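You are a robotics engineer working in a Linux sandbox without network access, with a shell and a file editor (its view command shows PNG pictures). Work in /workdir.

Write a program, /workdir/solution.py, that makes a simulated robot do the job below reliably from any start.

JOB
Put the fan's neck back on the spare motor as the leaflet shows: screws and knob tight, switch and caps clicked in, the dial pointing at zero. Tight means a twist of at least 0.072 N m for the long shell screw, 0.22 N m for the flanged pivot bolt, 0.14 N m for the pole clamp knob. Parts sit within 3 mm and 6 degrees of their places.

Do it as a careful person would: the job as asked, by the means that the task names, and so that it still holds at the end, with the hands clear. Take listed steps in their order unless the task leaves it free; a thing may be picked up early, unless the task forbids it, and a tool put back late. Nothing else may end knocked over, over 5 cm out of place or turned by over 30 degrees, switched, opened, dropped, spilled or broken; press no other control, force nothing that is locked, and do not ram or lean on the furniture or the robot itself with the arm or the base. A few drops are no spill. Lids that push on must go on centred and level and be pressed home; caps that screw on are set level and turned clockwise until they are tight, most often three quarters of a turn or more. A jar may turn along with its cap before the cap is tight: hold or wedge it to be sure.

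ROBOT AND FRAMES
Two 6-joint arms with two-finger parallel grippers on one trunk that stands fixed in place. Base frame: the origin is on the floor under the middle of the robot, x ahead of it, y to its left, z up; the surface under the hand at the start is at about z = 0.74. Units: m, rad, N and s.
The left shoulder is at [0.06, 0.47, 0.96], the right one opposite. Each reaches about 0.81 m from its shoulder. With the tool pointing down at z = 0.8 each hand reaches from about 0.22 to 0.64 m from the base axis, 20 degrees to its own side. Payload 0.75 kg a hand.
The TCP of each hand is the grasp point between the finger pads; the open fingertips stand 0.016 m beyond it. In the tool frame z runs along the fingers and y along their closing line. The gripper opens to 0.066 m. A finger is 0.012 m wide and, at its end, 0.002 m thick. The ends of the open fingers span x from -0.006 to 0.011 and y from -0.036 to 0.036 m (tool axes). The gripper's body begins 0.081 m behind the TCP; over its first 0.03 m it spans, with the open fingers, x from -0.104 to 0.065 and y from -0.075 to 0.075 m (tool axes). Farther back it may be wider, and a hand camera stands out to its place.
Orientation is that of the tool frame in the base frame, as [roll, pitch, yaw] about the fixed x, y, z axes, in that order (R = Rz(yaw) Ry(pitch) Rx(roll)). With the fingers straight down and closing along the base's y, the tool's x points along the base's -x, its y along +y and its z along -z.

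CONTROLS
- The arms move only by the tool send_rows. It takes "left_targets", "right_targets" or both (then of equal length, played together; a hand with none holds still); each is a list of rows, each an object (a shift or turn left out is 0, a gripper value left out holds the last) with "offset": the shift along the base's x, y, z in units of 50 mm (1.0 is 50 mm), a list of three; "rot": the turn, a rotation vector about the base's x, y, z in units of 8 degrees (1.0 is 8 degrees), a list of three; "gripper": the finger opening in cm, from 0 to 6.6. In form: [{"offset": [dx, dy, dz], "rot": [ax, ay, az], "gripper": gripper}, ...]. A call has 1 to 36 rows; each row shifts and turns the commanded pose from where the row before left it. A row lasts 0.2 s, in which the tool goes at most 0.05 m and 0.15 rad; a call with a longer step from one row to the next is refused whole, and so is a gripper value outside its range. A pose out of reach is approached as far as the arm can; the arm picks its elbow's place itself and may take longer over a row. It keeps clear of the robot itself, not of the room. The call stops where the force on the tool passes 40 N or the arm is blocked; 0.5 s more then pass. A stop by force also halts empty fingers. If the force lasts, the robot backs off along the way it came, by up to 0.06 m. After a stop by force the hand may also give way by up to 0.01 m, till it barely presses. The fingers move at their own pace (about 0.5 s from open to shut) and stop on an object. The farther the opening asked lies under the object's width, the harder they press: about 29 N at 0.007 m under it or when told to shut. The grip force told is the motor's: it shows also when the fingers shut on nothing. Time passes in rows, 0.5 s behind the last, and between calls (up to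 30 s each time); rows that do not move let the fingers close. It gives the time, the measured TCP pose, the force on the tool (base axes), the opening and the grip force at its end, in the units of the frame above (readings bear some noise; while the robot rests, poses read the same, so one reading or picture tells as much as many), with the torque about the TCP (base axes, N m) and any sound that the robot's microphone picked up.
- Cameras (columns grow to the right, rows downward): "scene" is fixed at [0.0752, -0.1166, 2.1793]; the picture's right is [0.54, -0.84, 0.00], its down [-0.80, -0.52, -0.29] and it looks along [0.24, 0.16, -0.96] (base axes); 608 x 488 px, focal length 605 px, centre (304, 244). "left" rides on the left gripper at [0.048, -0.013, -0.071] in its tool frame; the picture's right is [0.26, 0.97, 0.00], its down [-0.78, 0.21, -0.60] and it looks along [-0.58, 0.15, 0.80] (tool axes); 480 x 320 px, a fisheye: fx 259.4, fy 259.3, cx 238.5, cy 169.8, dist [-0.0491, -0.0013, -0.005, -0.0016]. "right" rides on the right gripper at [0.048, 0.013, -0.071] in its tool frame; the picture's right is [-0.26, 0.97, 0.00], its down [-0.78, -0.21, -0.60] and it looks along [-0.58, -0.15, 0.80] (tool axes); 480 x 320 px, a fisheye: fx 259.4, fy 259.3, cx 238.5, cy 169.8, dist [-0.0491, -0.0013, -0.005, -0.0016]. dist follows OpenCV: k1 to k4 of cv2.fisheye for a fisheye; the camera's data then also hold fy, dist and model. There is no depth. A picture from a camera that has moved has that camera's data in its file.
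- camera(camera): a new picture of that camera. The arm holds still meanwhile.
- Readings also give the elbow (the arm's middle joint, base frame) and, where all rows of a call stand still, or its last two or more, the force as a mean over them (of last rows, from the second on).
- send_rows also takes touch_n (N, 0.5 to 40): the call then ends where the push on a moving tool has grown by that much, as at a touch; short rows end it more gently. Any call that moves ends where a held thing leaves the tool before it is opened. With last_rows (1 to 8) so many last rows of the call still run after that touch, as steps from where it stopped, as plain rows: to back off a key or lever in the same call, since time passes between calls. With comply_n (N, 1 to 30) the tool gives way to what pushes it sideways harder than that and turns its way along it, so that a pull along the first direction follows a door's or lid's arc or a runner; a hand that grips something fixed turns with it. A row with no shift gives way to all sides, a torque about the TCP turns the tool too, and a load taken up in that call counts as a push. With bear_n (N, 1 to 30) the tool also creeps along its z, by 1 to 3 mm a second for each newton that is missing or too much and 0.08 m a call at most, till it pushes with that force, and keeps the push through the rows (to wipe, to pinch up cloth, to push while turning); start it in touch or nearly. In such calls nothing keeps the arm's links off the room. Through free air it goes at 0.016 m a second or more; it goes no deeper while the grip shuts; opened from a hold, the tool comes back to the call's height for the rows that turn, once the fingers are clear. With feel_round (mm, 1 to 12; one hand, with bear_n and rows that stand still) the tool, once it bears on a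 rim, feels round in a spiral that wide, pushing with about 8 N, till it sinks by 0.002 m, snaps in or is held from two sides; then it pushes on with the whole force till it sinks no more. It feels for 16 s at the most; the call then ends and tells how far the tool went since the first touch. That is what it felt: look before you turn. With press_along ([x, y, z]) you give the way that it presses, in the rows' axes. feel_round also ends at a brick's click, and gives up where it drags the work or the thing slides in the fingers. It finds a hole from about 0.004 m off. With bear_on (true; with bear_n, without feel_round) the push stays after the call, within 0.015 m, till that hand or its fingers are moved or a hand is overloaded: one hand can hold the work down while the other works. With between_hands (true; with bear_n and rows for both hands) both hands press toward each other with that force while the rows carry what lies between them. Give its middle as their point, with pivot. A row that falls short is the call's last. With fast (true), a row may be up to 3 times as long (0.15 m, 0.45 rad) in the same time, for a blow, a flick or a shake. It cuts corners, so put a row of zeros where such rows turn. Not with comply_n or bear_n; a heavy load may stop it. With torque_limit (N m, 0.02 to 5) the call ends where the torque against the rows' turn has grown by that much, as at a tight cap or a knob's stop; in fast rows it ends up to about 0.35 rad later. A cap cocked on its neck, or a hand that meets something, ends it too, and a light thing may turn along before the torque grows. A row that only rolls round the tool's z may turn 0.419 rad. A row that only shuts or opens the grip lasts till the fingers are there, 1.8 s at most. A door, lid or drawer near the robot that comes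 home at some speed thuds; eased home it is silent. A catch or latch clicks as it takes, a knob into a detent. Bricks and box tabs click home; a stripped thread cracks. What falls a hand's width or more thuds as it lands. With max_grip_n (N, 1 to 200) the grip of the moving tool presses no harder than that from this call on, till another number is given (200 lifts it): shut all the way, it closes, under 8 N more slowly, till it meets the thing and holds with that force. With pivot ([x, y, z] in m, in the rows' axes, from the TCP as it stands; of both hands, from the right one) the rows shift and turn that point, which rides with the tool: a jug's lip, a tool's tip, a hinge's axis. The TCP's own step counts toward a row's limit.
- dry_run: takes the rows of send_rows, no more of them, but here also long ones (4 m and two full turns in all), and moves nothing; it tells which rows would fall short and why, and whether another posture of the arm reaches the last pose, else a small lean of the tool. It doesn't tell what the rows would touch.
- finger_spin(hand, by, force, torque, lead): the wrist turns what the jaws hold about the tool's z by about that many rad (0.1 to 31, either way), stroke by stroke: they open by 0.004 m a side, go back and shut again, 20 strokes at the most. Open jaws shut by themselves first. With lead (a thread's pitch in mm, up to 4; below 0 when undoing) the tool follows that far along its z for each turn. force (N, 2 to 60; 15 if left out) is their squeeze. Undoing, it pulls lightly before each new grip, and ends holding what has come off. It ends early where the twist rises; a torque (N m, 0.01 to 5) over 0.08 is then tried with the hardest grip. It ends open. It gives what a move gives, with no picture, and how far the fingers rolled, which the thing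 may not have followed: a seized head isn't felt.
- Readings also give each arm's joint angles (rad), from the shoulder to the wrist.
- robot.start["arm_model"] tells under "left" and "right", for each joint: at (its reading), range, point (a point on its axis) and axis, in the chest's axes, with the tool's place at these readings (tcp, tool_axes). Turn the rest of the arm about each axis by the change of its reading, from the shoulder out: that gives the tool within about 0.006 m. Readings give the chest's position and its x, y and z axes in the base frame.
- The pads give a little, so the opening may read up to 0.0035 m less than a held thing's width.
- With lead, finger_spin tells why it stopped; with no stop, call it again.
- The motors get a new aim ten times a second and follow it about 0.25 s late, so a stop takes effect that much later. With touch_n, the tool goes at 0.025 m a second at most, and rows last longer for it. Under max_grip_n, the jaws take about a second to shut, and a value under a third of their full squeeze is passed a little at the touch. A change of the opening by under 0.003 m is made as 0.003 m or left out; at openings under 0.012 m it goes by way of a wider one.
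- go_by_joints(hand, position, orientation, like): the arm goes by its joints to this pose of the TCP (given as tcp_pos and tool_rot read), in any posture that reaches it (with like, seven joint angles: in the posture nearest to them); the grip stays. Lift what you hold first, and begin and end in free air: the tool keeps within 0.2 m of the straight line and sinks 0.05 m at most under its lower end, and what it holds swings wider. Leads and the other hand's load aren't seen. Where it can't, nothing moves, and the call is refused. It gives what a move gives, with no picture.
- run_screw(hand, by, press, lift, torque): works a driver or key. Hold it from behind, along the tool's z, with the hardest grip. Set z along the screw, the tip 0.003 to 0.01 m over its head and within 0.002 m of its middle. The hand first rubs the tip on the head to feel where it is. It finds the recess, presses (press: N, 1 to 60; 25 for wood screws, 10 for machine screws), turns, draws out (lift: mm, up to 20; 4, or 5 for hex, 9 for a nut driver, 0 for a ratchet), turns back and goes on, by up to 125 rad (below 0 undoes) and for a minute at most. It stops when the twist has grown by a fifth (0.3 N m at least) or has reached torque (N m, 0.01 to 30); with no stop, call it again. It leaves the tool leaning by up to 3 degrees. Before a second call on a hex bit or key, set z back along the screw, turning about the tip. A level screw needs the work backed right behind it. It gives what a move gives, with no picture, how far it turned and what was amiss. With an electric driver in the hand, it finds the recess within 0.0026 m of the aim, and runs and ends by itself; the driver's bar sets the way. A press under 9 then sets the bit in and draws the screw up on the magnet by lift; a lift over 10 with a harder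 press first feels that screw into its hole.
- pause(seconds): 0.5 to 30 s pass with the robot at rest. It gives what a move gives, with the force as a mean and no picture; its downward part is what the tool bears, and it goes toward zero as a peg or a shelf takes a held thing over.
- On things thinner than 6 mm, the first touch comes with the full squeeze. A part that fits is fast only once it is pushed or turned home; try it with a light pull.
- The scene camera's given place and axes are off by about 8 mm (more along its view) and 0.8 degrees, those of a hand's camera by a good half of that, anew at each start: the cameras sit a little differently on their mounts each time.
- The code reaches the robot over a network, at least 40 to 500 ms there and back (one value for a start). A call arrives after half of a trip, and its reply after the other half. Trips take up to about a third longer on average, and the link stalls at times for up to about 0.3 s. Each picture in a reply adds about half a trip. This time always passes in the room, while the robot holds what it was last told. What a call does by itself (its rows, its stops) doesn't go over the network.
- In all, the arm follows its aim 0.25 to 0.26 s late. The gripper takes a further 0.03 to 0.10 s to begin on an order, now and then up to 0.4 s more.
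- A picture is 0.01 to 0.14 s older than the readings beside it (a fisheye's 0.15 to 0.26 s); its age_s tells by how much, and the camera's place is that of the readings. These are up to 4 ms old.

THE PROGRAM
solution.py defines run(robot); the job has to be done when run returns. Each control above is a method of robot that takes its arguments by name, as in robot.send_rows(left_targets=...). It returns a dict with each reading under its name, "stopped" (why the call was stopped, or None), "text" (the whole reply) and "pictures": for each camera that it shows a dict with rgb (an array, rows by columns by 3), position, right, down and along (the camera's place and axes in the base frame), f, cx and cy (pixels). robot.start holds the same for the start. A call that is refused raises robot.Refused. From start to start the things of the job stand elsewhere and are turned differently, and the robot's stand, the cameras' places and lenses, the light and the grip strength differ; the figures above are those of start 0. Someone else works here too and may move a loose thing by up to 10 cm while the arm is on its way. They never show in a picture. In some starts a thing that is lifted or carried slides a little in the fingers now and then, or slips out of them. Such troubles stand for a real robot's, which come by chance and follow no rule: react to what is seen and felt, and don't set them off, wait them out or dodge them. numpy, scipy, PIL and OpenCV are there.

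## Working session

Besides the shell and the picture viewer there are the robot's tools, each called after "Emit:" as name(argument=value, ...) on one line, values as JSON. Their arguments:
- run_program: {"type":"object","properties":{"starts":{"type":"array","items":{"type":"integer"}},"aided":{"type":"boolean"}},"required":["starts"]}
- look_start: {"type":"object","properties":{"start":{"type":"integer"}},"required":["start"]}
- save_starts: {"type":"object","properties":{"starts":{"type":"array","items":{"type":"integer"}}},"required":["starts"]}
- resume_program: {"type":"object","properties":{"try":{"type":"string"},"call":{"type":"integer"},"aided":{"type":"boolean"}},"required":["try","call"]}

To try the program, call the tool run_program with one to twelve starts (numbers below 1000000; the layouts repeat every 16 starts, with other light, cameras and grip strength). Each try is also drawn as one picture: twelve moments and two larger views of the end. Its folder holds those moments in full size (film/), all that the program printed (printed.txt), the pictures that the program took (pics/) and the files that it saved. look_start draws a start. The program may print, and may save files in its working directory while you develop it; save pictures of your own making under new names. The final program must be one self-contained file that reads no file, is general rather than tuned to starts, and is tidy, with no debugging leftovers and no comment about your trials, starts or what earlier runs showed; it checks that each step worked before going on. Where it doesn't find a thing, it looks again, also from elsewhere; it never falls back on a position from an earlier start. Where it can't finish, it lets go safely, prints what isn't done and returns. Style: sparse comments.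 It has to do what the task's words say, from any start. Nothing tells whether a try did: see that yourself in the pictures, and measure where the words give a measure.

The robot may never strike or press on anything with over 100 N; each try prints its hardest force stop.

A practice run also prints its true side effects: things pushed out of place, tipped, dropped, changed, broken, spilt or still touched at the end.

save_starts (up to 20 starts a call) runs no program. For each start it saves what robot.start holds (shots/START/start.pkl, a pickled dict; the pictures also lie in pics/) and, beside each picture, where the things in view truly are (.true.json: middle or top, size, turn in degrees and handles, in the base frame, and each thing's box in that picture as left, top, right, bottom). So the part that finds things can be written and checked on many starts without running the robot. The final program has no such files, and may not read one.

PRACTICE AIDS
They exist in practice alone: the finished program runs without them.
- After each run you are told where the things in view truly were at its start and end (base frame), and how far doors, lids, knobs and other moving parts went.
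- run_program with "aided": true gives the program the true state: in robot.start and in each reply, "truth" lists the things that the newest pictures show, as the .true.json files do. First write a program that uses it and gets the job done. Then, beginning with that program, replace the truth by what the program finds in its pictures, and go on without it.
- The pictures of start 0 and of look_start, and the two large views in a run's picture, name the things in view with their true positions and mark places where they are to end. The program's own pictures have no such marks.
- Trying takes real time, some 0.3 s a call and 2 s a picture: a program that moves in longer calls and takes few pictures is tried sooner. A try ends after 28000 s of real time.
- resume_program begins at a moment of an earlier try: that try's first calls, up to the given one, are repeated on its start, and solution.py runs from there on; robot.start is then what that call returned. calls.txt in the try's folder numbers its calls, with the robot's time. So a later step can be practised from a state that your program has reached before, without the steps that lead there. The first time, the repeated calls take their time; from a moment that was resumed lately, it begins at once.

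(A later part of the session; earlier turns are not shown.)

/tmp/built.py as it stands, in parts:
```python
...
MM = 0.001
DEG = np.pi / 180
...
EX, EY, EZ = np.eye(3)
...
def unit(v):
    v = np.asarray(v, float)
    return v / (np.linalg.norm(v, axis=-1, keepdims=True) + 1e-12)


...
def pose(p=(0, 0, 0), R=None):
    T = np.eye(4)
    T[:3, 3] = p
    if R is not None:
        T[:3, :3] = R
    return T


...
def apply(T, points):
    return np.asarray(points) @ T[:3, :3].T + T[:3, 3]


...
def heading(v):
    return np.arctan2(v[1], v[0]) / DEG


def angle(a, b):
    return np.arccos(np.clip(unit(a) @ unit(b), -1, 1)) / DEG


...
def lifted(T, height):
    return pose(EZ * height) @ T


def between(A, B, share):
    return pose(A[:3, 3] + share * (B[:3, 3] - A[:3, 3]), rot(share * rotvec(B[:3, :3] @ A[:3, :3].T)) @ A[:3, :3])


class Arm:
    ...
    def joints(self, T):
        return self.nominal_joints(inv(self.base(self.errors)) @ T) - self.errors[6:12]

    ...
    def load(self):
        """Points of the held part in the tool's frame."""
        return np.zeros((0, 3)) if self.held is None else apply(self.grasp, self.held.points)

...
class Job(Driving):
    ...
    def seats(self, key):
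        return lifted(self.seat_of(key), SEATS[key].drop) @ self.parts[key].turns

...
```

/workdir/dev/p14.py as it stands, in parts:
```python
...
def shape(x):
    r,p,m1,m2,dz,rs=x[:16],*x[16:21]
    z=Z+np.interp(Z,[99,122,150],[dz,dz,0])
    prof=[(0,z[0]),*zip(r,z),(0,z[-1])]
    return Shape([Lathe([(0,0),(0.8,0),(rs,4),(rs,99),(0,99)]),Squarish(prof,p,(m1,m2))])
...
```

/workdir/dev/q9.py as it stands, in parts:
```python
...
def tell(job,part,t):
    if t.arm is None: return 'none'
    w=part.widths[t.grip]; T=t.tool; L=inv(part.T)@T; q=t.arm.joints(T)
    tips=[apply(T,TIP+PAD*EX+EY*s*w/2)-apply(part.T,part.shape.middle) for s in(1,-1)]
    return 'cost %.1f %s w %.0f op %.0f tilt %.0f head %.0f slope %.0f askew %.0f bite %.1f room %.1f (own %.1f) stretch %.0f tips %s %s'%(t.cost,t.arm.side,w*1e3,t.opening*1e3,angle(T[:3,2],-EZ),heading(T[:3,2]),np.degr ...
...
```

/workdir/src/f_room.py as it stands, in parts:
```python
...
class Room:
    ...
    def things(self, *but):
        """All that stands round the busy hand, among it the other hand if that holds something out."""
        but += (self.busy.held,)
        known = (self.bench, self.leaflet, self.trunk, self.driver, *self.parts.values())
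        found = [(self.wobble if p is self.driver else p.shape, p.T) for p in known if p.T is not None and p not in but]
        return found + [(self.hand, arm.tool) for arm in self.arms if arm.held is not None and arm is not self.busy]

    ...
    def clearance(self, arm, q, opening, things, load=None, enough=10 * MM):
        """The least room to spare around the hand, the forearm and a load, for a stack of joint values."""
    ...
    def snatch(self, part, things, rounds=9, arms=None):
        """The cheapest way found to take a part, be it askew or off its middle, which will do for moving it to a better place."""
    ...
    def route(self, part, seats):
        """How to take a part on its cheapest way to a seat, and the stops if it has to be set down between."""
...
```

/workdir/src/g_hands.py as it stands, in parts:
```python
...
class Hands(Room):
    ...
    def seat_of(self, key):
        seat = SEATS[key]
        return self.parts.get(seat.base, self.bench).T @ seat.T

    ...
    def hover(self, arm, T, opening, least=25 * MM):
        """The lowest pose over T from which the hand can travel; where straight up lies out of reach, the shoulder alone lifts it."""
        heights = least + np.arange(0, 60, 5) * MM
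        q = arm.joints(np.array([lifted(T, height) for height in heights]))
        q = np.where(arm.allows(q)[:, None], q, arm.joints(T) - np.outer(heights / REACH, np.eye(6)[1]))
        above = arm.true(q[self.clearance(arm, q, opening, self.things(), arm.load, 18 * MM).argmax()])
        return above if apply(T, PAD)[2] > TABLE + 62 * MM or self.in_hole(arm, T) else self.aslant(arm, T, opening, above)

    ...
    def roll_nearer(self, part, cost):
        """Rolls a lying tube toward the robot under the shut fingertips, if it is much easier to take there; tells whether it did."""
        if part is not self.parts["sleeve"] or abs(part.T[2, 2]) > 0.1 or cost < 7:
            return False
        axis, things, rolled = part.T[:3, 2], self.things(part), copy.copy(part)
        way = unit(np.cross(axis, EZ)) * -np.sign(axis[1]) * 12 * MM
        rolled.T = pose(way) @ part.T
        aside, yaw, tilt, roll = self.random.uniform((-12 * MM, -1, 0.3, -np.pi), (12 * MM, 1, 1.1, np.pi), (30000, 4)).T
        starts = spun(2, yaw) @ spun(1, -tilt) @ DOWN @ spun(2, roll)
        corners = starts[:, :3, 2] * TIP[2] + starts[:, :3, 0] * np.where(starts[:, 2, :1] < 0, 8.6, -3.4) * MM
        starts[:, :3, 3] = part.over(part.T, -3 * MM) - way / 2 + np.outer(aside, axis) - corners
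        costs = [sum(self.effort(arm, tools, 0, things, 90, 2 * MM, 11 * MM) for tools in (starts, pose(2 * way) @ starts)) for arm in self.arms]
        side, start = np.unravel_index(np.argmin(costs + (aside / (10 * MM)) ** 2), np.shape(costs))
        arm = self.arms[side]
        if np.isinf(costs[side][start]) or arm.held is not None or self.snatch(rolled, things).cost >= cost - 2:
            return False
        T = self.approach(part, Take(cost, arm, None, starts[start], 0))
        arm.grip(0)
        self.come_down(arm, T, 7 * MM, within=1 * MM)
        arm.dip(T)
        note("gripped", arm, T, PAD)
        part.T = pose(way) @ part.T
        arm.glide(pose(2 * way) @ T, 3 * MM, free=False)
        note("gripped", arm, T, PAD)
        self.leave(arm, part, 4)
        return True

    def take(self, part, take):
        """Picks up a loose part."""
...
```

Emit:
run_program(starts=[620,204,220,1004,1020,1036,1052,1068,1084,1116], aided=true)

```text
start 620: the program ran to its end; ended at 355 s after 191 calls; force stops 0; side effects: none; picture: runs/060_start620/film.png
truly, at the start (base frame, m): toothed tilt ring middle [0.296, -0.024, 0.744], turned 44.0 degrees; lower neck shell middle [0.416, 0.333, 0.757], turned -118.0 degrees; black capacitor middle [0.49, -0.031, 0.755], turned -98.0 degrees; orange terminal block middle [0.303, 0.2, 0.752], turned 54.0 degrees; black pole sleeve middle [0.628, 0.032, 0.756], turned -171.0 degrees; upper neck shell middle [0.361, 0.579, 0.758], turned -83.0 degrees; red fibre washer middle [0.38, -0.013, 0.742], turned -93.0 degrees; rotary speed switch middle [0.498, 0.118, 0.754], turned 153.0 degrees; long shell screw middle [0.555, 0.008, 0.766], turned -90.0 degrees; flanged pivot bolt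 middle [0.321, 0.035, 0.749], turned -100.0 degrees; grey pivot cap middle [0.442, -0.158, 0.747], turned -41.0 degrees; pointer dial middle [0.404, -0.072, 0.751], turned -119.0 degrees; rubber cord bush middle [0.403, -0.266, 0.749], turned -106.0 degrees; pole clamp knob middle [0.638, -0.11, 0.753], turned -64.0 degrees; yellow cross screwdriver middle [0.519, -0.175, 0.848], turned 83.0 degrees
truly, at the end (base frame, m): toothed tilt ring middle [0.511, 0.18, 0.802], turned 104.0 degrees; lower neck shell middle [0.416, 0.333, 0.757], turned -118.0 degrees; black capacitor middle [0.49, -0.031, 0.755], turned -98.0 degrees; orange terminal block middle [0.303, 0.2, 0.752], turned 54.0 degrees; black pole sleeve middle [0.303, 0.296, 0.756], turned -93.0 degrees; upper neck shell middle [0.361, 0.579, 0.758], turned -83.0 degrees; red fibre washer middle [0.38, -0.013, 0.742], turned -93.0 degrees; rotary speed switch middle [0.498, 0.118, 0.754], turned 153.0 degrees; flanged pivot bolt middle [0.321, 0.035, 0.749], turned -100.0 degrees; grey pivot cap middle [0.442, -0.158, 0.747], turned -41.0 degrees; pointer dial middle [0.404, -0.072, 0.751], turned -119.0 degrees; rubber cord bush middle [0.403, -0.266, 0.749], turned -106.0 degrees; pole clamp knob middle [0.638, -0.11, 0.753], turned -64.0 degrees; new propeller middle [0.368, -0.566, 0.757], turned -40.0 degrees; black guard pin middle [0.391, -0.76, 0.876], turned -90.0 degrees; yellow cross screwdriver middle [0.519, -0.175, 0.848], turned 83.0 degrees
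at [315. 298. 756.]

start 204: the program ran to its end; ended at 233 s after 122 calls; force stops 0; side effects: none; picture: runs/060_start204/film.png
truly, at the start (base frame, m): toothed tilt ring middle [0.296, -0.024, 0.744], turned 44.0 degrees; lower neck shell middle [0.416, 0.333, 0.757], turned -118.0 degrees; black capacitor middle [0.49, -0.031, 0.755], turned -98.0 degrees; orange terminal block middle [0.303, 0.2, 0.752], turned 54.0 degrees; black pole sleeve middle [0.628, 0.032, 0.756], turned -171.0 degrees; upper neck shell middle [0.361, 0.579, 0.758], turned -83.0 degrees; red fibre washer middle [0.38, -0.013, 0.742], turned -93.0 degrees; rotary speed switch middle [0.498, 0.118, 0.754], turned 153.0 degrees; long shell screw middle [0.555, 0.008, 0.766], turned -90.0 degrees; long shell screw middle [0.555, -0.02, 0.766], turned -90.0 degrees; flanged pivot bolt middle [0.321, 0.035, 0.749], turned -100.0 degrees; grey pivot cap middle [0.442, -0.158, 0.747], turned -41.0 degrees; pointer dial middle [0.404, -0.072, 0.751], turned -119.0 degrees; rubber cord bush middle [0.403, -0.266, 0.749], turned -106.0 degrees; pole clamp knob middle [0.638, -0.11, 0.753], turned -64.0 degrees; yellow cross screwdriver middle [0.519, -0.175, 0.848], turned 83.0 degrees
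truly, at the end (base frame, m): toothed tilt ring middle [0.51, 0.179, 0.802], turned 104.0 degrees; lower neck shell middle [0.416, 0.333, 0.757], turned -118.0 degrees; black capacitor middle [0.49, -0.031, 0.755], turned -98.0 degrees; black pole sleeve middle [0.628, 0.032, 0.756], turned -171.0 degrees; upper neck shell middle [0.361, 0.579, 0.758], turned -83.0 degrees; red fibre washer middle [0.38, -0.013, 0.742], turned -93.0 degrees; rotary speed switch middle [0.498, 0.118, 0.754], turned 153.0 degrees; long shell screw middle [0.555, 0.008, 0.766], turned -90.0 degrees; long shell screw middle [0.555, -0.02, 0.766], turned -90.0 degrees; flanged pivot bolt middle [0.321, 0.035, 0.749], turned -100.0 degrees; grey pivot cap middle [0.442, -0.158, 0.747], turned -41.0 degrees; pointer dial middle [0.404, -0.072, 0.751], turned -119.0 degrees; rubber cord bush middle [0.403, -0.266, 0.749], turned -106.0 degrees; pole clamp knob middle [0.638, -0.11, 0.753], turned -64.0 degrees; new propeller middle [0.368, -0.566, 0.757], turned -40.0 degrees; black guard pin middle [0.391, -0.76, 0.876], turned -90.0 degrees
at [642.  37. 756.]

start 220: the program ran to its end; ended at 429 s after 190 calls; force stops 0; side effects: none; picture: runs/060_start220/film.png
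truly, at the start (base frame, m): toothed tilt ring middle [0.296, -0.024, 0.744], turned 44.0 degrees; lower neck shell middle [0.416, 0.333, 0.757], turned -118.0 degrees; black capacitor middle [0.49, -0.031, 0.755], turned -98.0 degrees; orange terminal block middle [0.303, 0.2, 0.752], turned 54.0 degrees; black pole sleeve middle [0.628, 0.032, 0.756], turned -171.0 degrees; upper neck shell middle [0.361, 0.579, 0.758], turned -83.0 degrees; red fibre washer middle [0.38, -0.013, 0.742], turned -93.0 degrees; rotary speed switch middle [0.498, 0.118, 0.754], turned 153.0 degrees; long shell screw middle [0.555, 0.008, 0.766], turned -90.0 degrees; flanged pivot bolt middle [0.321, 0.035, 0.749], turned -100.0 degrees; grey pivot cap middle [0.442, -0.158, 0.747], turned -41.0 degrees; pointer dial middle [0.404, -0.072, 0.751], turned -119.0 degrees; rubber cord bush middle [0.403, -0.266, 0.749], turned -106.0 degrees; pole clamp knob middle [0.638, -0.11, 0.753], turned -64.0 degrees; yellow cross screwdriver middle [0.519, -0.175, 0.848], turned 83.0 degrees
truly, at the end (base frame, m): toothed tilt ring middle [0.51, 0.18, 0.802], turned 104.0 degrees; lower neck shell middle [0.416, 0.333, 0.757], turned -118.0 degrees; black capacitor middle [0.49, -0.031, 0.755], turned -98.0 degrees; orange terminal block middle [0.303, 0.2, 0.752], turned 54.0 degrees; black pole sleeve middle [0.277, 0.417, 0.756], turned 0.0 degrees; upper neck shell middle [0.361, 0.579, 0.758], turned -83.0 degrees; red fibre washer middle [0.38, -0.013, 0.742], turned -93.0 degrees; rotary speed switch middle [0.498, 0.118, 0.754], turned 153.0 degrees; flanged pivot bolt middle [0.321, 0.035, 0.749], turned -100.0 degrees; grey pivot cap middle [0.442, -0.158, 0.747], turned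 -41.0 degrees; pointer dial middle [0.404, -0.072, 0.751], turned -119.0 degrees; rubber cord bush middle [0.403, -0.266, 0.749], turned -106.0 degrees; pole clamp knob middle [0.638, -0.11, 0.753], turned -64.0 degrees; new propeller middle [0.368, -0.566, 0.757], turned -40.0 degrees; black guard pin middle [0.391, -0.76, 0.876], turned -90.0 degrees; yellow cross screwdriver middle [0.519, -0.175, 0.848], turned 83.0 degrees
at [289. 417. 756.]

start 1004: the program ran to its end; ended at 250 s after 117 calls; force stops 0; side effects: none; picture: runs/060_start1004/film.png
truly, at the start (base frame, m): toothed tilt ring middle [0.296, -0.024, 0.744], turned 44.0 degrees; lower neck shell middle [0.416, 0.333, 0.757], turned -118.0 degrees; black capacitor middle [0.49, -0.031, 0.755], turned -98.0 degrees; orange terminal block middle [0.303, 0.2, 0.752], turned 54.0 degrees; black pole sleeve middle [0.628, 0.032, 0.756], turned -171.0 degrees; upper neck shell middle [0.361, 0.579, 0.758], turned -83.0 degrees; red fibre washer middle [0.38, -0.013, 0.742], turned -93.0 degrees; rotary speed switch middle [0.498, 0.118, 0.754], turned 153.0 degrees; long shell screw middle [0.555, 0.008, 0.766], turned -90.0 degrees; long shell screw middle [0.555, -0.02, 0.766], turned -90.0 degrees; flanged pivot bolt middle [0.321, 0.035, 0.749], turned -100.0 degrees; grey pivot cap middle [0.442, -0.158, 0.747], turned -41.0 degrees; pointer dial middle [0.404, -0.072, 0.751], turned -119.0 degrees; rubber cord bush middle [0.403, -0.266, 0.749], turned -106.0 degrees; pole clamp knob middle [0.638, -0.11, 0.753], turned -64.0 degrees; yellow cross screwdriver middle [0.519, -0.175, 0.848], turned 83.0 degrees
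truly, at the end (base frame, m): toothed tilt ring middle [0.509, 0.18, 0.802], turned 104.0 degrees; lower neck shell middle [0.416, 0.333, 0.757], turned -118.0 degrees; black capacitor middle [0.49, -0.031, 0.755], turned -98.0 degrees; orange terminal block middle [0.303, 0.2, 0.752], turned 54.0 degrees; black pole sleeve middle [0.628, 0.032, 0.756], turned -171.0 degrees; upper neck shell middle [0.361, 0.579, 0.758], turned -83.0 degrees; red fibre washer middle [0.38, -0.013, 0.742], turned -93.0 degrees; rotary speed switch middle [0.498, 0.118, 0.754], turned 153.0 degrees; long shell screw middle [0.555, 0.008, 0.766], turned -90.0 degrees; long shell screw middle [0.555, -0.02, 0.766], turned -90.0 degrees; flanged pivot bolt middle [0.321, 0.035, 0.749], turned -100.0 degrees; grey pivot cap middle [0.442, -0.158, 0.747], turned -41.0 degrees; pointer dial middle [0.404, -0.072, 0.751], turned -119.0 degrees; rubber cord bush middle [0.403, -0.266, 0.749], turned -106.0 degrees; pole clamp knob middle [0.638, -0.11, 0.753], turned -64.0 degrees; new propeller middle [0.368, -0.566, 0.757], turned -40.0 degrees
at [643.  37. 756.]

start 1020: the program ran to its end; ended at 289 s after 145 calls; force stops 0; side effects: none; picture: runs/060_start1020/film.png
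truly, at the start (base frame, m): toothed tilt ring middle [0.296, -0.024, 0.744], turned 44.0 degrees; lower neck shell middle [0.416, 0.333, 0.757], turned -118.0 degrees; black capacitor middle [0.49, -0.031, 0.755], turned -98.0 degrees; orange terminal block middle [0.303, 0.2, 0.752], turned 54.0 degrees; black pole sleeve middle [0.628, 0.032, 0.756], turned -171.0 degrees; upper neck shell middle [0.361, 0.579, 0.758], turned -83.0 degrees; red fibre washer middle [0.38, -0.013, 0.742], turned -93.0 degrees; rotary speed switch middle [0.498, 0.118, 0.754], turned 153.0 degrees; long shell screw middle [0.555, 0.008, 0.766], turned -90.0 degrees; long shell screw middle [0.555, -0.02, 0.766], turned -90.0 degrees; flanged pivot bolt middle [0.321, 0.035, 0.749], turned -100.0 degrees; grey pivot cap middle [0.442, -0.158, 0.747], turned -41.0 degrees; pointer dial middle [0.404, -0.072, 0.751], turned -119.0 degrees; rubber cord bush middle [0.403, -0.266, 0.749], turned -106.0 degrees; pole clamp knob middle [0.638, -0.11, 0.753], turned -64.0 degrees; yellow cross screwdriver middle [0.519, -0.175, 0.848], turned 83.0 degrees
truly, at the end (base frame, m): toothed tilt ring middle [0.51, 0.18, 0.802], turned 104.0 degrees; lower neck shell middle [0.416, 0.333, 0.757], turned -118.0 degrees; black capacitor middle [0.49, -0.031, 0.755], turned -98.0 degrees; orange terminal block middle [0.303, 0.2, 0.752], turned 54.0 degrees; black pole sleeve middle [0.628, 0.032, 0.756], turned -171.0 degrees; upper neck shell middle [0.361, 0.579, 0.758], turned -83.0 degrees; red fibre washer middle [0.38, -0.013, 0.742], turned -93.0 degrees; rotary speed switch middle [0.498, 0.118, 0.754], turned 153.0 degrees; long shell screw middle [0.555, 0.008, 0.766], turned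 -90.0 degrees; long shell screw middle [0.555, -0.02, 0.766], turned -90.0 degrees; flanged pivot bolt middle [0.321, 0.035, 0.749], turned -100.0 degrees; grey pivot cap middle [0.442, -0.158, 0.747], turned -41.0 degrees; pointer dial middle [0.404, -0.072, 0.751], turned -119.0 degrees; rubber cord bush middle [0.403, -0.266, 0.749], turned -106.0 degrees; pole clamp knob middle [0.638, -0.11, 0.753], turned -64.0 degrees; new propeller middle [0.368, -0.566, 0.757], turned -40.0 degrees
at [643.  38. 756.]

start 1036: the program ran to its end; ended at 359 s after 187 calls; force stops 0; side effects: none; picture: runs/060_start1036/film.png
truly, at the start (base frame, m): toothed tilt ring middle [0.296, -0.024, 0.744], turned 44.0 degrees; lower neck shell middle [0.416, 0.333, 0.757], turned -118.0 degrees; black capacitor middle [0.49, -0.031, 0.755], turned -98.0 degrees; orange terminal block middle [0.303, 0.2, 0.752], turned 54.0 degrees; black pole sleeve middle [0.628, 0.032, 0.756], turned -171.0 degrees; upper neck shell middle [0.361, 0.579, 0.758], turned -83.0 degrees; red fibre washer middle [0.38, -0.013, 0.742], turned -93.0 degrees; rotary speed switch middle [0.498, 0.118, 0.754], turned 153.0 degrees; flanged pivot bolt middle [0.321, 0.035, 0.749], turned -100.0 degrees; grey pivot cap middle [0.442, -0.158, 0.747], turned -41.0 degrees; pointer dial middle [0.404, -0.072, 0.751], turned -119.0 degrees; rubber cord bush middle [0.403, -0.266, 0.749], turned -106.0 degrees; pole clamp knob middle [0.638, -0.11, 0.753], turned -64.0 degrees; yellow cross screwdriver middle [0.519, -0.175, 0.848], turned 83.0 degrees
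truly, at the end (base frame, m): toothed tilt ring middle [0.509, 0.18, 0.802], turned 113.0 degrees; lower neck shell middle [0.416, 0.333, 0.757], turned -118.0 degrees; orange terminal block middle [0.303, 0.2, 0.752], turned 54.0 degrees; black pole sleeve middle [0.31, 0.288, 0.756], turned -33.0 degrees; upper neck shell middle [0.361, 0.579, 0.758], turned -83.0 degrees; rotary speed switch middle [0.498, 0.118, 0.754], turned 153.0 degrees; long shell screw middle [0.555, 0.008, 0.766], turned -90.0 degrees; long shell screw middle [0.555, -0.02, 0.766], turned -90.0 degrees; grey pivot cap middle [0.442, -0.158, 0.747], turned -41.0 degrees; pointer dial middle [0.404, -0.072, 0.751], turned -119.0 degrees; rubber cord bush middle [0.403, -0.266, 0.749], turned -106.0 degrees; pole clamp knob middle [0.638, -0.11, 0.753], turned -64.0 degrees; new propeller middle [0.368, -0.566, 0.757], turned -40.0 degrees; yellow cross screwdriver middle [0.519, -0.175, 0.848], turned 83.0 degrees; leaflet middle [0.656, 0.563, 0.873], turned -88.0 degrees; cracked propeller middle [0.458, -0.879, 0.874], turned -70.0 degrees
at [323. 290. 756.]

start 1052: the program ran to its end; ended at 362 s after 192 calls; force stops 0; side effects: none; picture: runs/060_start1052/film.png
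truly, at the start (base frame, m): toothed tilt ring middle [0.296, -0.024, 0.744], turned 44.0 degrees; lower neck shell middle [0.415, 0.333, 0.757], turned -118.0 degrees; black capacitor middle [0.49, -0.031, 0.755], turned -98.0 degrees; orange terminal block middle [0.303, 0.2, 0.752], turned 54.0 degrees; black pole sleeve middle [0.628, 0.032, 0.756], turned -171.0 degrees; upper neck shell middle [0.361, 0.579, 0.758], turned -83.0 degrees; red fibre washer middle [0.38, -0.013, 0.742], turned -93.0 degrees; rotary speed switch middle [0.498, 0.118, 0.754], turned 153.0 degrees; long shell screw middle [0.555, 0.008, 0.766], turned -90.0 degrees; long shell screw middle [0.555, -0.02, 0.766], turned -90.0 degrees; flanged pivot bolt middle [0.321, 0.035, 0.749], turned -100.0 degrees; grey pivot cap middle [0.442, -0.158, 0.747], turned -40.0 degrees; pointer dial middle [0.404, -0.072, 0.751], turned -119.0 degrees; rubber cord bush middle [0.403, -0.266, 0.749], turned -106.0 degrees; pole clamp knob middle [0.638, -0.11, 0.753], turned -64.0 degrees; yellow cross screwdriver middle [0.519, -0.175, 0.848], turned 83.0 degrees
truly, at the end (base frame, m): toothed tilt ring middle [0.51, 0.18, 0.802], turned 105.0 degrees; lower neck shell middle [0.415, 0.333, 0.757], turned -118.0 degrees; black capacitor middle [0.49, -0.031, 0.755], turned -98.0 degrees; orange terminal block middle [0.303, 0.2, 0.752], turned 54.0 degrees; black pole sleeve middle [0.3, 0.297, 0.756], turned -45.0 degrees; upper neck shell middle [0.361, 0.579, 0.758], turned -83.0 degrees; red fibre washer middle [0.38, -0.013, 0.742], turned -93.0 degrees; rotary speed switch middle [0.498, 0.118, 0.754], turned 153.0 degrees; long shell screw middle [0.555, 0.008, 0.766], turned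 -90.0 degrees; long shell screw middle [0.555, -0.02, 0.766], turned -90.0 degrees; flanged pivot bolt middle [0.321, 0.035, 0.749], turned -100.0 degrees; grey pivot cap middle [0.442, -0.158, 0.747], turned -40.0 degrees; pointer dial middle [0.404, -0.072, 0.751], turned -119.0 degrees; rubber cord bush middle [0.403, -0.266, 0.749], turned -106.0 degrees; pole clamp knob middle [0.638, -0.11, 0.753], turned -64.0 degrees; new propeller middle [0.368, -0.566, 0.757], turned -40.0 degrees
at [311. 298. 756.]

start 1068: the program ran to its end; ended at 241 s after 117 calls; force stops 0; side effects: none; picture: runs/060_start1068/film.png
truly, at the start (base frame, m): toothed tilt ring middle [0.296, -0.024, 0.744], turned 44.0 degrees; lower neck shell middle [0.416, 0.333, 0.757], turned -118.0 degrees; black capacitor middle [0.49, -0.031, 0.755], turned -98.0 degrees; orange terminal block middle [0.303, 0.2, 0.752], turned 54.0 degrees; black pole sleeve middle [0.628, 0.032, 0.756], turned -171.0 degrees; upper neck shell middle [0.361, 0.579, 0.758], turned -83.0 degrees; red fibre washer middle [0.38, -0.013, 0.742], turned -93.0 degrees; rotary speed switch middle [0.498, 0.118, 0.754], turned 153.0 degrees; long shell screw middle [0.555, 0.008, 0.766], turned -90.0 degrees; long shell screw middle [0.555, -0.02, 0.766], turned -90.0 degrees; flanged pivot bolt middle [0.321, 0.035, 0.749], turned -100.0 degrees; grey pivot cap middle [0.442, -0.158, 0.747], turned -41.0 degrees; pointer dial middle [0.404, -0.072, 0.751], turned -119.0 degrees; rubber cord bush middle [0.403, -0.266, 0.749], turned -106.0 degrees; pole clamp knob middle [0.638, -0.11, 0.753], turned -64.0 degrees; yellow cross screwdriver middle [0.519, -0.175, 0.848], turned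 83.0 degrees
truly, at the end (base frame, m): toothed tilt ring middle [0.51, 0.18, 0.802], turned 104.0 degrees; lower neck shell middle [0.416, 0.333, 0.757], turned -118.0 degrees; black capacitor middle [0.49, -0.031, 0.755], turned -98.0 degrees; orange terminal block middle [0.303, 0.2, 0.752], turned 54.0 degrees; black pole sleeve middle [0.628, 0.032, 0.756], turned -171.0 degrees; upper neck shell middle [0.361, 0.579, 0.758], turned -83.0 degrees; red fibre washer middle [0.38, -0.013, 0.742], turned -93.0 degrees; rotary speed switch middle [0.498, 0.118, 0.754], turned 153.0 degrees; long shell screw middle [0.555, 0.008, 0.766], turned -90.0 degrees; long shell screw middle [0.555, -0.02, 0.766], turned -90.0 degrees; flanged pivot bolt middle [0.321, 0.035, 0.749], turned -100.0 degrees; grey pivot cap middle [0.442, -0.158, 0.747], turned -41.0 degrees; pointer dial middle [0.404, -0.072, 0.751], turned -119.0 degrees; rubber cord bush middle [0.403, -0.266, 0.749], turned -106.0 degrees; pole clamp knob middle [0.638, -0.11, 0.753], turned -64.0 degrees; new propeller middle [0.368, -0.566, 0.757], turned -40.0 degrees
at [644.  39. 755.]

start 1084: the program ran to its end; ended at 379 s after 171 calls; force stops 0; side effects: none; picture: runs/060_start1084/film.png
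truly, at the start (base frame, m): toothed tilt ring middle [0.296, -0.024, 0.744], turned 44.0 degrees; lower neck shell middle [0.416, 0.333, 0.757], turned -118.0 degrees; black capacitor middle [0.49, -0.031, 0.755], turned -98.0 degrees; orange terminal block middle [0.303, 0.2, 0.752], turned 54.0 degrees; black pole sleeve middle [0.628, 0.032, 0.756], turned -171.0 degrees; upper neck shell middle [0.361, 0.579, 0.758], turned -83.0 degrees; red fibre washer middle [0.38, -0.013, 0.742], turned -93.0 degrees; rotary speed switch middle [0.498, 0.118, 0.754], turned 153.0 degrees; flanged pivot bolt middle [0.321, 0.035, 0.749], turned -100.0 degrees; grey pivot cap middle [0.442, -0.158, 0.747], turned -41.0 degrees; pointer dial middle [0.404, -0.072, 0.751], turned -119.0 degrees; rubber cord bush middle [0.403, -0.266, 0.749], turned -106.0 degrees; pole clamp knob middle [0.638, -0.11, 0.753], turned -64.0 degrees; yellow cross screwdriver middle [0.519, -0.175, 0.848], turned 83.0 degrees
truly, at the end (base frame, m): toothed tilt ring middle [0.51, 0.18, 0.802], turned 31.0 degrees; lower neck shell middle [0.416, 0.333, 0.757], turned -118.0 degrees; black capacitor middle [0.49, -0.031, 0.755], turned -98.0 degrees; orange terminal block middle [0.303, 0.2, 0.752], turned 54.0 degrees; black pole sleeve middle [0.628, 0.032, 0.756], turned -171.0 degrees; upper neck shell middle [0.361, 0.579, 0.758], turned -83.0 degrees; red fibre washer middle [0.38, -0.013, 0.742], turned -93.0 degrees; rotary speed switch middle [0.498, 0.118, 0.754], turned 153.0 degrees; long shell screw middle [0.555, 0.008, 0.766], turned -90.0 degrees; long shell screw middle [0.555, -0.02, 0.766], turned -90.0 degrees; flanged pivot bolt middle [0.321, 0.035, 0.749], turned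 -100.0 degrees; grey pivot cap middle [0.442, -0.158, 0.747], turned -41.0 degrees; pointer dial middle [0.404, -0.072, 0.751], turned -119.0 degrees; rubber cord bush middle [0.403, -0.266, 0.749], turned -106.0 degrees; pole clamp knob middle [0.638, -0.11, 0.753], turned -64.0 degrees; new propeller middle [0.368, -0.566, 0.757], turned -40.0 degrees
at [637.  33. 756.]

start 1116: the program ran to its end; ended at 360 s after 194 calls; force stops 0; side effects: none; picture: runs/060_start1116/film.png
truly, at the start (base frame, m): toothed tilt ring middle [0.296, -0.024, 0.744], turned 44.0 degrees; lower neck shell middle [0.416, 0.333, 0.757], turned -118.0 degrees; black capacitor middle [0.49, -0.031, 0.755], turned -98.0 degrees; orange terminal block middle [0.303, 0.2, 0.752], turned 54.0 degrees; black pole sleeve middle [0.628, 0.032, 0.756], turned -171.0 degrees; upper neck shell middle [0.361, 0.579, 0.758], turned -83.0 degrees; red fibre washer middle [0.38, -0.013, 0.742], turned -93.0 degrees; rotary speed switch middle [0.498, 0.118, 0.754], turned 153.0 degrees; flanged pivot bolt middle [0.321, 0.035, 0.749], turned -100.0 degrees; grey pivot cap middle [0.442, -0.158, 0.747], turned -41.0 degrees; pointer dial middle [0.404, -0.072, 0.751], turned -119.0 degrees; rubber cord bush middle [0.403, -0.266, 0.749], turned -106.0 degrees; pole clamp knob middle [0.638, -0.11, 0.753], turned -64.0 degrees; yellow cross screwdriver middle [0.519, -0.175, 0.848], turned 83.0 degrees
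truly, at the end (base frame, m): toothed tilt ring middle [0.51, 0.18, 0.802], turned 104.0 degrees; lower neck shell middle [0.416, 0.333, 0.757], turned -118.0 degrees; black capacitor middle [0.49, -0.031, 0.755], turned -98.0 degrees; orange terminal block middle [0.303, 0.2, 0.752], turned 54.0 degrees; black pole sleeve middle [0.296, 0.296, 0.756], turned -180.0 degrees; upper neck shell middle [0.361, 0.579, 0.758], turned -83.0 degrees; red fibre washer middle [0.38, -0.013, 0.742], turned -93.0 degrees; rotary speed switch middle [0.498, 0.118, 0.754], turned 153.0 degrees; flanged pivot bolt middle [0.321, 0.035, 0.749], turned -100.0 degrees; grey pivot cap middle [0.442, -0.158, 0.747], turned -41.0 degrees; pointer dial middle [0.404, -0.072, 0.751], turned -119.0 degrees; rubber cord bush middle [0.403, -0.266, 0.749], turned -106.0 degrees; pole clamp knob middle [0.638, -0.11, 0.753], turned -64.0 degrees; new propeller middle [0.368, -0.566, 0.757], turned -40.0 degrees; black guard pin middle [0.391, -0.76, 0.876], turned -90.0 degrees; yellow cross screwdriver middle [0.519, -0.175, 0.848], turned 83.0 degrees
at [309. 298. 756.]
```

```bash
cd /workdir/dev; export OMP_NUM_THREADS=1 OPENBLAS_NUM_THREADS=1 PYTHONPATH=.:$PYTHONPATH
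for s in 620 220 1036 1052 1116; do echo == $s; sed -n '/STEP take/,$p' ../runs/060_start$s/log.txt | grep -E "TRUE|route|FAIL|grasp|TROUBLE|SLEEVE" | sed 's/^ *s .*;//' | cut -c1-140; done
cat > q20.py <<'EOF'
from q10 import *
for run in sys.argv[1:]:
    job=load(run,'take'); part=job.parts['sleeve']; lower=job.seat_of('lower'); shells=[(job.parts['lower'].shape,lower)]; fixed=job.things(*job.parts.values())
    print(run,(apply(part.T,part.shape.middle)*1e3).round(),'now',[round(job.snatch(part,fixed,4).cost,1) for i in range(3)],'later',[round(job.snatch(part,fixed+shells,4).cost,1) for i in range(3)],'all',round(job.snatch(part,job.things(part)).cost,1),round(job.snatch(part,job.things(part)+shells).cost,1))
EOF
python q20.py 060_start204 060_start1004 060_start1020 060_start1068 060_start1084 060_start620 060_start220
```

```text
== 620
127 244s route pole sleeve 16.69 left via tilt 56 slope -22 w 52 open 66
142 272s TRUE rake1 621.0,32.0,756.0 tilt 22 yaw -171.00 w 0.0
146 278s route pole sleeve 8.31 left via tilt 49 slope -17 w 52 open 66
162 304s TRUE rake1 607.0,29.0,756.0 tilt 73 yaw -171.00 w 0.0
166 311s route pole sleeve 6.24 left via tilt 43 slope 11 w 52 open 64
177 328s TRUE after 606.0,32.0,757.0 tilt 76 yaw -178.00 w 49.9
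179 332s grasp pole sleeve n 158 score 0.33 moved 1.4,0.1,0.6 -0.6,0.3,1.5 est-true 0.6,-4.0,0.3 tilt 102/76 yaw 78/-179.0
189 350s SLEEVE est-true 0.3,0.1,-0.1 tilt 90/22 yaw 88/-93.0
== 220
116 268s route pole sleeve 13.33 left via tilt 51 slope 20 w 52 open 66
132 302s TRUE rake1 615.0,31.0,756.0 tilt 42 yaw -171.00 w 0.0
136 307s route pole sleeve 7.19 left via tilt 46 slope 17 w 52 open 66
148 335s TRUE after 626.0,25.0,759.0 tilt 52 yaw -94.00 w 3.8
148 335s TROUBLE the pole sleeve isn't in the fingers
160 363s route pole sleeve 6.90 left via tilt 40 slope 20 w 32 open 46
173 392s TRUE after 629.0,20.0,756.0 tilt 61 yaw -83.00 w 31.3
175 397s grasp pole sleeve n 261 score 0.79 moved 0.9,1.5,1.0 0.1,-1.0,3.7 est-true 0.5,0.2,0.4 tilt 90/61 yaw 103/-83.0
188 423s SLEEVE est-true 1.1,-1.3,-0.1 tilt 90/89 yaw -0/0.0
== 1036
137 269s route pole sleeve 13.80 left via tilt 51 slope 21 w 52 open 66
154 298s TRUE rake1 617.0,30.0,756.0 tilt 40 yaw -171.00 w 0.0
158 304s route pole sleeve 7.59 left via tilt 44 slope 17 w 52 open 66
170 328s TRUE after 617.0,30.0,756.0 tilt 45 yaw -171.00 w 57.3
172 332s grasp pole sleeve n 248 score 0.61 moved 0.4,0.9,1.6 18.9,-0.9,3.9 est-true -0.5,0.5,1.5 tilt 89/45 yaw -73/-171.0
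185 354s SLEEVE est-true 0.1,0.5,-0.1 tilt 90/45 yaw 148/-33.0
== 1052
118 243s route pole sleeve 12.05 left via tilt 52 slope -21 w 52 open 66
132 273s TRUE rake1 616.0,30.0,756.0 tilt 41 yaw -171.00 w 0.0
136 280s route pole sleeve 7.42 left via tilt 45 slope 16 w 52 open 65
176 330s TRUE after 617.0,29.0,756.0 tilt 45 yaw -170.00 w 56.5
178 334s grasp pole sleeve n 223 score 0.50 moved -0.6,2.5,0.3 12.3,1.0,9.2 est-true -0.5,-0.2,0.9 tilt 94/49 yaw 90/-162.0
190 357s SLEEVE est-true 0.4,0.2,-0.1 tilt 90/11 yaw 136/-45.0
== 1116
119 226s route pole sleeve 12.60 left via tilt 49 slope 19 w 52 open 66
131 251s TRUE rake1 620.0,31.0,756.0 tilt 27 yaw -171.00 w 0.0
135 255s route pole sleeve 17.02 left via tilt 51 slope 21 w 52 open 66
150 278s TRUE rake1 606.0,29.0,756.0 tilt 79 yaw -171.00 w 0.0
165 306s route pole sleeve 5.82 left via tilt 44 slope -9 w 52 open 63
178 332s TRUE after 603.0,31.0,756.0 tilt 85 yaw 179.00 w 51.2
180 336s grasp pole sleeve n 163 score 0.66 moved 0.0,2.2,0.7 8.2,-0.1,-1.6 est-true -0.5,-0.2,-0.7 tilt 91/84 yaw 44/-174.0
192 356s SLEEVE est-true 1.1,0.8,-0.1 tilt 90/75 yaw 3/-180.0
060_start204 [642.  37. 756.] now [np.float64(12.5), np.float64(13.6), np.float64(18.2)] later [np.float64(11.3), np.float64(16.5), np.float64(13.2)] all 11.9 10.7
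060_start1004 [643.  37. 756.] now [np.float64(14.4), np.float64(15.5), np.float64(16.3)] later [np.float64(16.3), inf, np.float64(17.0)] all 12.6 11.5
060_start1020 [643.  38. 756.] now [inf, inf, np.float64(19.7)] later [np.float64(17.2), np.float64(16.1), np.float64(23.6)] all 12.0 12.6
060_start1068 [644.  39. 755.] now [inf, np.float64(17.2), inf] later [np.float64(22.3), inf, np.float64(20.9)] all 15.1 13.4
060_start1084 [637.  33. 756.] now [np.float64(10.6), np.float64(10.8), np.float64(10.4)] later [np.float64(15.4), np.float64(12.1), np.float64(10.2)] all 10.6 10.4
060_start620 [643.  38. 756.] now [inf, np.float64(11.9), np.float64(12.0)] later [np.float64(18.0), inf, np.float64(16.3)] all 16.9 15.0
060_start220 [643.  36. 756.] now [np.float64(15.7), np.float64(16.0), np.float64(16.7)] later [np.float64(11.9), np.float64(16.2), np.float64(11.9)] all 12.5 12.4
```

```bash
cd /workdir/dev; export OMP_NUM_THREADS=1 OPENBLAS_NUM_THREADS=1 PYTHONPATH=.:$PYTHONPATH
cat q5.py; cat > q21.py <<'EOF'
from q10 import *
class Done(Exception): pass
for run in sys.argv[1:]:
    job=load(run,'take'); part=job.parts['sleeve']
    for k in ('lower','terminal','capacitor','switch'): job.parts[k].T=job.seat_of(k); job.parts[k].fitted=True
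    def approach(part,take):
        T=take.tool; arm=take.arm; q=arm.joints(T); neck=[(job.parts[k].shape,job.parts[k].T) for k in ('lower','switch')]; above=job.hover(arm,lifted(T,0.01),0.004,0.02)
        print('   rake',arm.side,'tilt %.0f head %.0f slope %.0f'%(angle(T[:3,2],-EZ),heading(T[:3,2]),T[2,1]/DEG),'room',job.clearance(arm,q[None],0,job.things(part))*1e3,'neck',job.clearance(arm,arm.joints(np.array([T,between(T,above,.5),above])),0,neck,enough=0.04)*1e3); raise Done
    job.approach=approach
    for i in range(4):
        t,stops=job.route(part,job.seats('sleeve')); print(run,i,tell(job,part,t)[:100])
        try: job.roll_nearer(part,t.cost); print('   no roll')
        except Done: pass
        part.T=pose(unit(np.cross(part.T[:3,2],EZ))*-np.sign(part.T[1,2])*11*MM)@part.T
EOF
sed -i 's/or cost < 7:/or cost < 6.5:/; s/\.cost >= cost - 2:/.cost >= cost - 0.7:/' ../src/g_hands.py; (python q21.py 060_start204 060_start1068 > /tmp/o1 &  python q21.py 060_start1084 060_start1020 > /tmp/o2; wait); cat /tmp/o1 /tmp/o2
```

```text
# q5.py layouts... : kinematic run on the real layouts
import lib,traceback,synth
from lib import *
def real(i):
    job=synth.Dry(synth.R(synth.S0['start'])); job.robot.job=job; job.log=[]; job.takes=0; _,B,T,L=synth.LAY[i]; job.bench.T,job.leaflet.T,job.driver.T=B,L,B@DRIVER_HOLE
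    for a in job.arms: a.q=a.aim=job.parked(a)
    for k in job.parts: job.parts[k].T=T.get(k,B@SCREW_HOLES.get(k,np.eye(4)))
    return job
for a in sys.argv[1:]:
    job=synth.make(int(a[1:])) if a[0]=='s' else real(int(a)); t0=time.time(); old=job.hampered
    def ham(p):
        r=old(p)
        if r: job.log.append('HAMPERED '+p.name+('(held)' if job.arms[0].held else ''))
        return r
    job.hampered=ham
    def note(what,*a):
        if what=='TROUBLE': job.log.append('T:'+str(a[0]))
    lib.note=note
    for k in SEATS:
        try: job.fit_part(k)
        except Exception as e:
            p=job.parts[k]; job.log.append('FAILED %s %s at %s'%(k,e if isinstance(e,Trouble) else traceback.format_exc(),(apply(inv(job.bench.T)@p.T,p.shape.middle)*1e3).round())); break
    print(a,'takes',job.takes,'%.0fs'%(time.time()-t0),' | '.join(job.log)[:400],flush=True)
060_start204 0 cost 11.2 left w 52 op 66 tilt 53 head -9 slope -21 askew 21 bite 7.0 room -0.4 (own -0.4) stretch 5
   rake left tilt 54 head -11 slope 40 room [7.3] neck [40.   40.   38.75]
060_start204 1 cost 7.1 left w 52 op 65 tilt 48 head -8 slope -16 askew 16 bite 10.0 room 2.8 (own 2.4) stretch 585
   rake left tilt 43 head -32 slope 26 room [2.82] neck [40. 40. 40.]
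060_start204 2 cost 6.1 left w 52 op 64 tilt 46 head -9 slope 14 askew 15 bite 11.5 room 3.4 (own 2.7) stretch 587 
   no roll
060_start204 3 cost 4.8 left w 32 op 46 tilt 29 head -41 slope 19 askew 90 bite 11.5 room 1.4 (own 6.2) stretch 590
   no roll
060_start1068 0 cost 20.3 left w 52 op 66 tilt 47 head -11 slope -24 askew 25 bite 4.0 room -1.8 (own -1.8) stretch 
   rake left tilt 53 head -14 slope 45 room [2.45] neck [40. 40. 40.]
060_start1068 1 cost 8.1 left w 52 op 65 tilt 50 head -9 slope -14 askew 16 bite 8.5 room 1.1 (own 2.5) stretch 584 
   rake left tilt 44 head -24 slope 27 room [3.71] neck [40. 40. 40.]
060_start1068 2 cost 6.7 left w 52 op 64 tilt 44 head -10 slope 11 askew 14 bite 8.5 room 3.0 (own 3.1) stretch 588 
   rake left tilt 38 head -39 slope 18 room [6.74] neck [40. 40. 40.]
060_start1068 3 cost 5.1 left w 32 op 46 tilt 31 head -41 slope 20 askew 88 bite 11.5 room 0.8 (own 6.2) stretch 587
   no roll
060_start1084 0 cost 9.5 left w 52 op 66 tilt 52 head -8 slope -18 askew 18 bite 7.0 room 0.8 (own 2.8) stretch 584 
   rake left tilt 56 head -11 slope 35 room [2.86] neck [40. 40. 40.]
060_start1084 1 cost 6.7 left w 52 op 64 tilt 47 head -9 slope -12 askew 13 bite 10.0 room 2.7 (own 2.1) stretch 588
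   rake left tilt 41 head -29 slope 28 room [3.92] neck [40. 40. 40.]
060_start1084 2 cost 5.6 left w 52 op 63 tilt 46 head -9 slope 10 askew 12 bite 11.5 room 2.3 (own 2.8) stretch 588 
   no roll
060_start1084 3 cost 5.0 left w 32 op 46 tilt 30 head -43 slope 19 askew 89 bite 11.5 room 0.5 (own 6.1) stretch 585
   no roll
060_start1020 0 cost 12.3 left w 52 op 66 tilt 50 head -10 slope 21 askew 21 bite 5.5 room 0.4 (own 0.4) stretch 583
   rake left tilt 55 head -16 slope 44 room [5.7] neck [40.   40.   31.48]
060_start1020 1 cost 8.3 left w 52 op 66 tilt 51 head -8 slope -18 askew 18 bite 8.5 room 3.9 (own 3.1) stretch 583 
   rake left tilt 44 head -24 slope 27 room [3.49] neck [40. 40. 40.]
060_start1020 2 cost 6.2 left w 52 op 64 tilt 49 head -7 slope -14 askew 15 bite 11.5 room 2.5 (own 2.9) stretch 586
   no roll
060_start1020 3 cost 5.1 left w 32 op 47 tilt 30 head -37 slope 21 askew 89 bite 11.5 room 1.6 (own 6.7) stretch 589
   no roll
```

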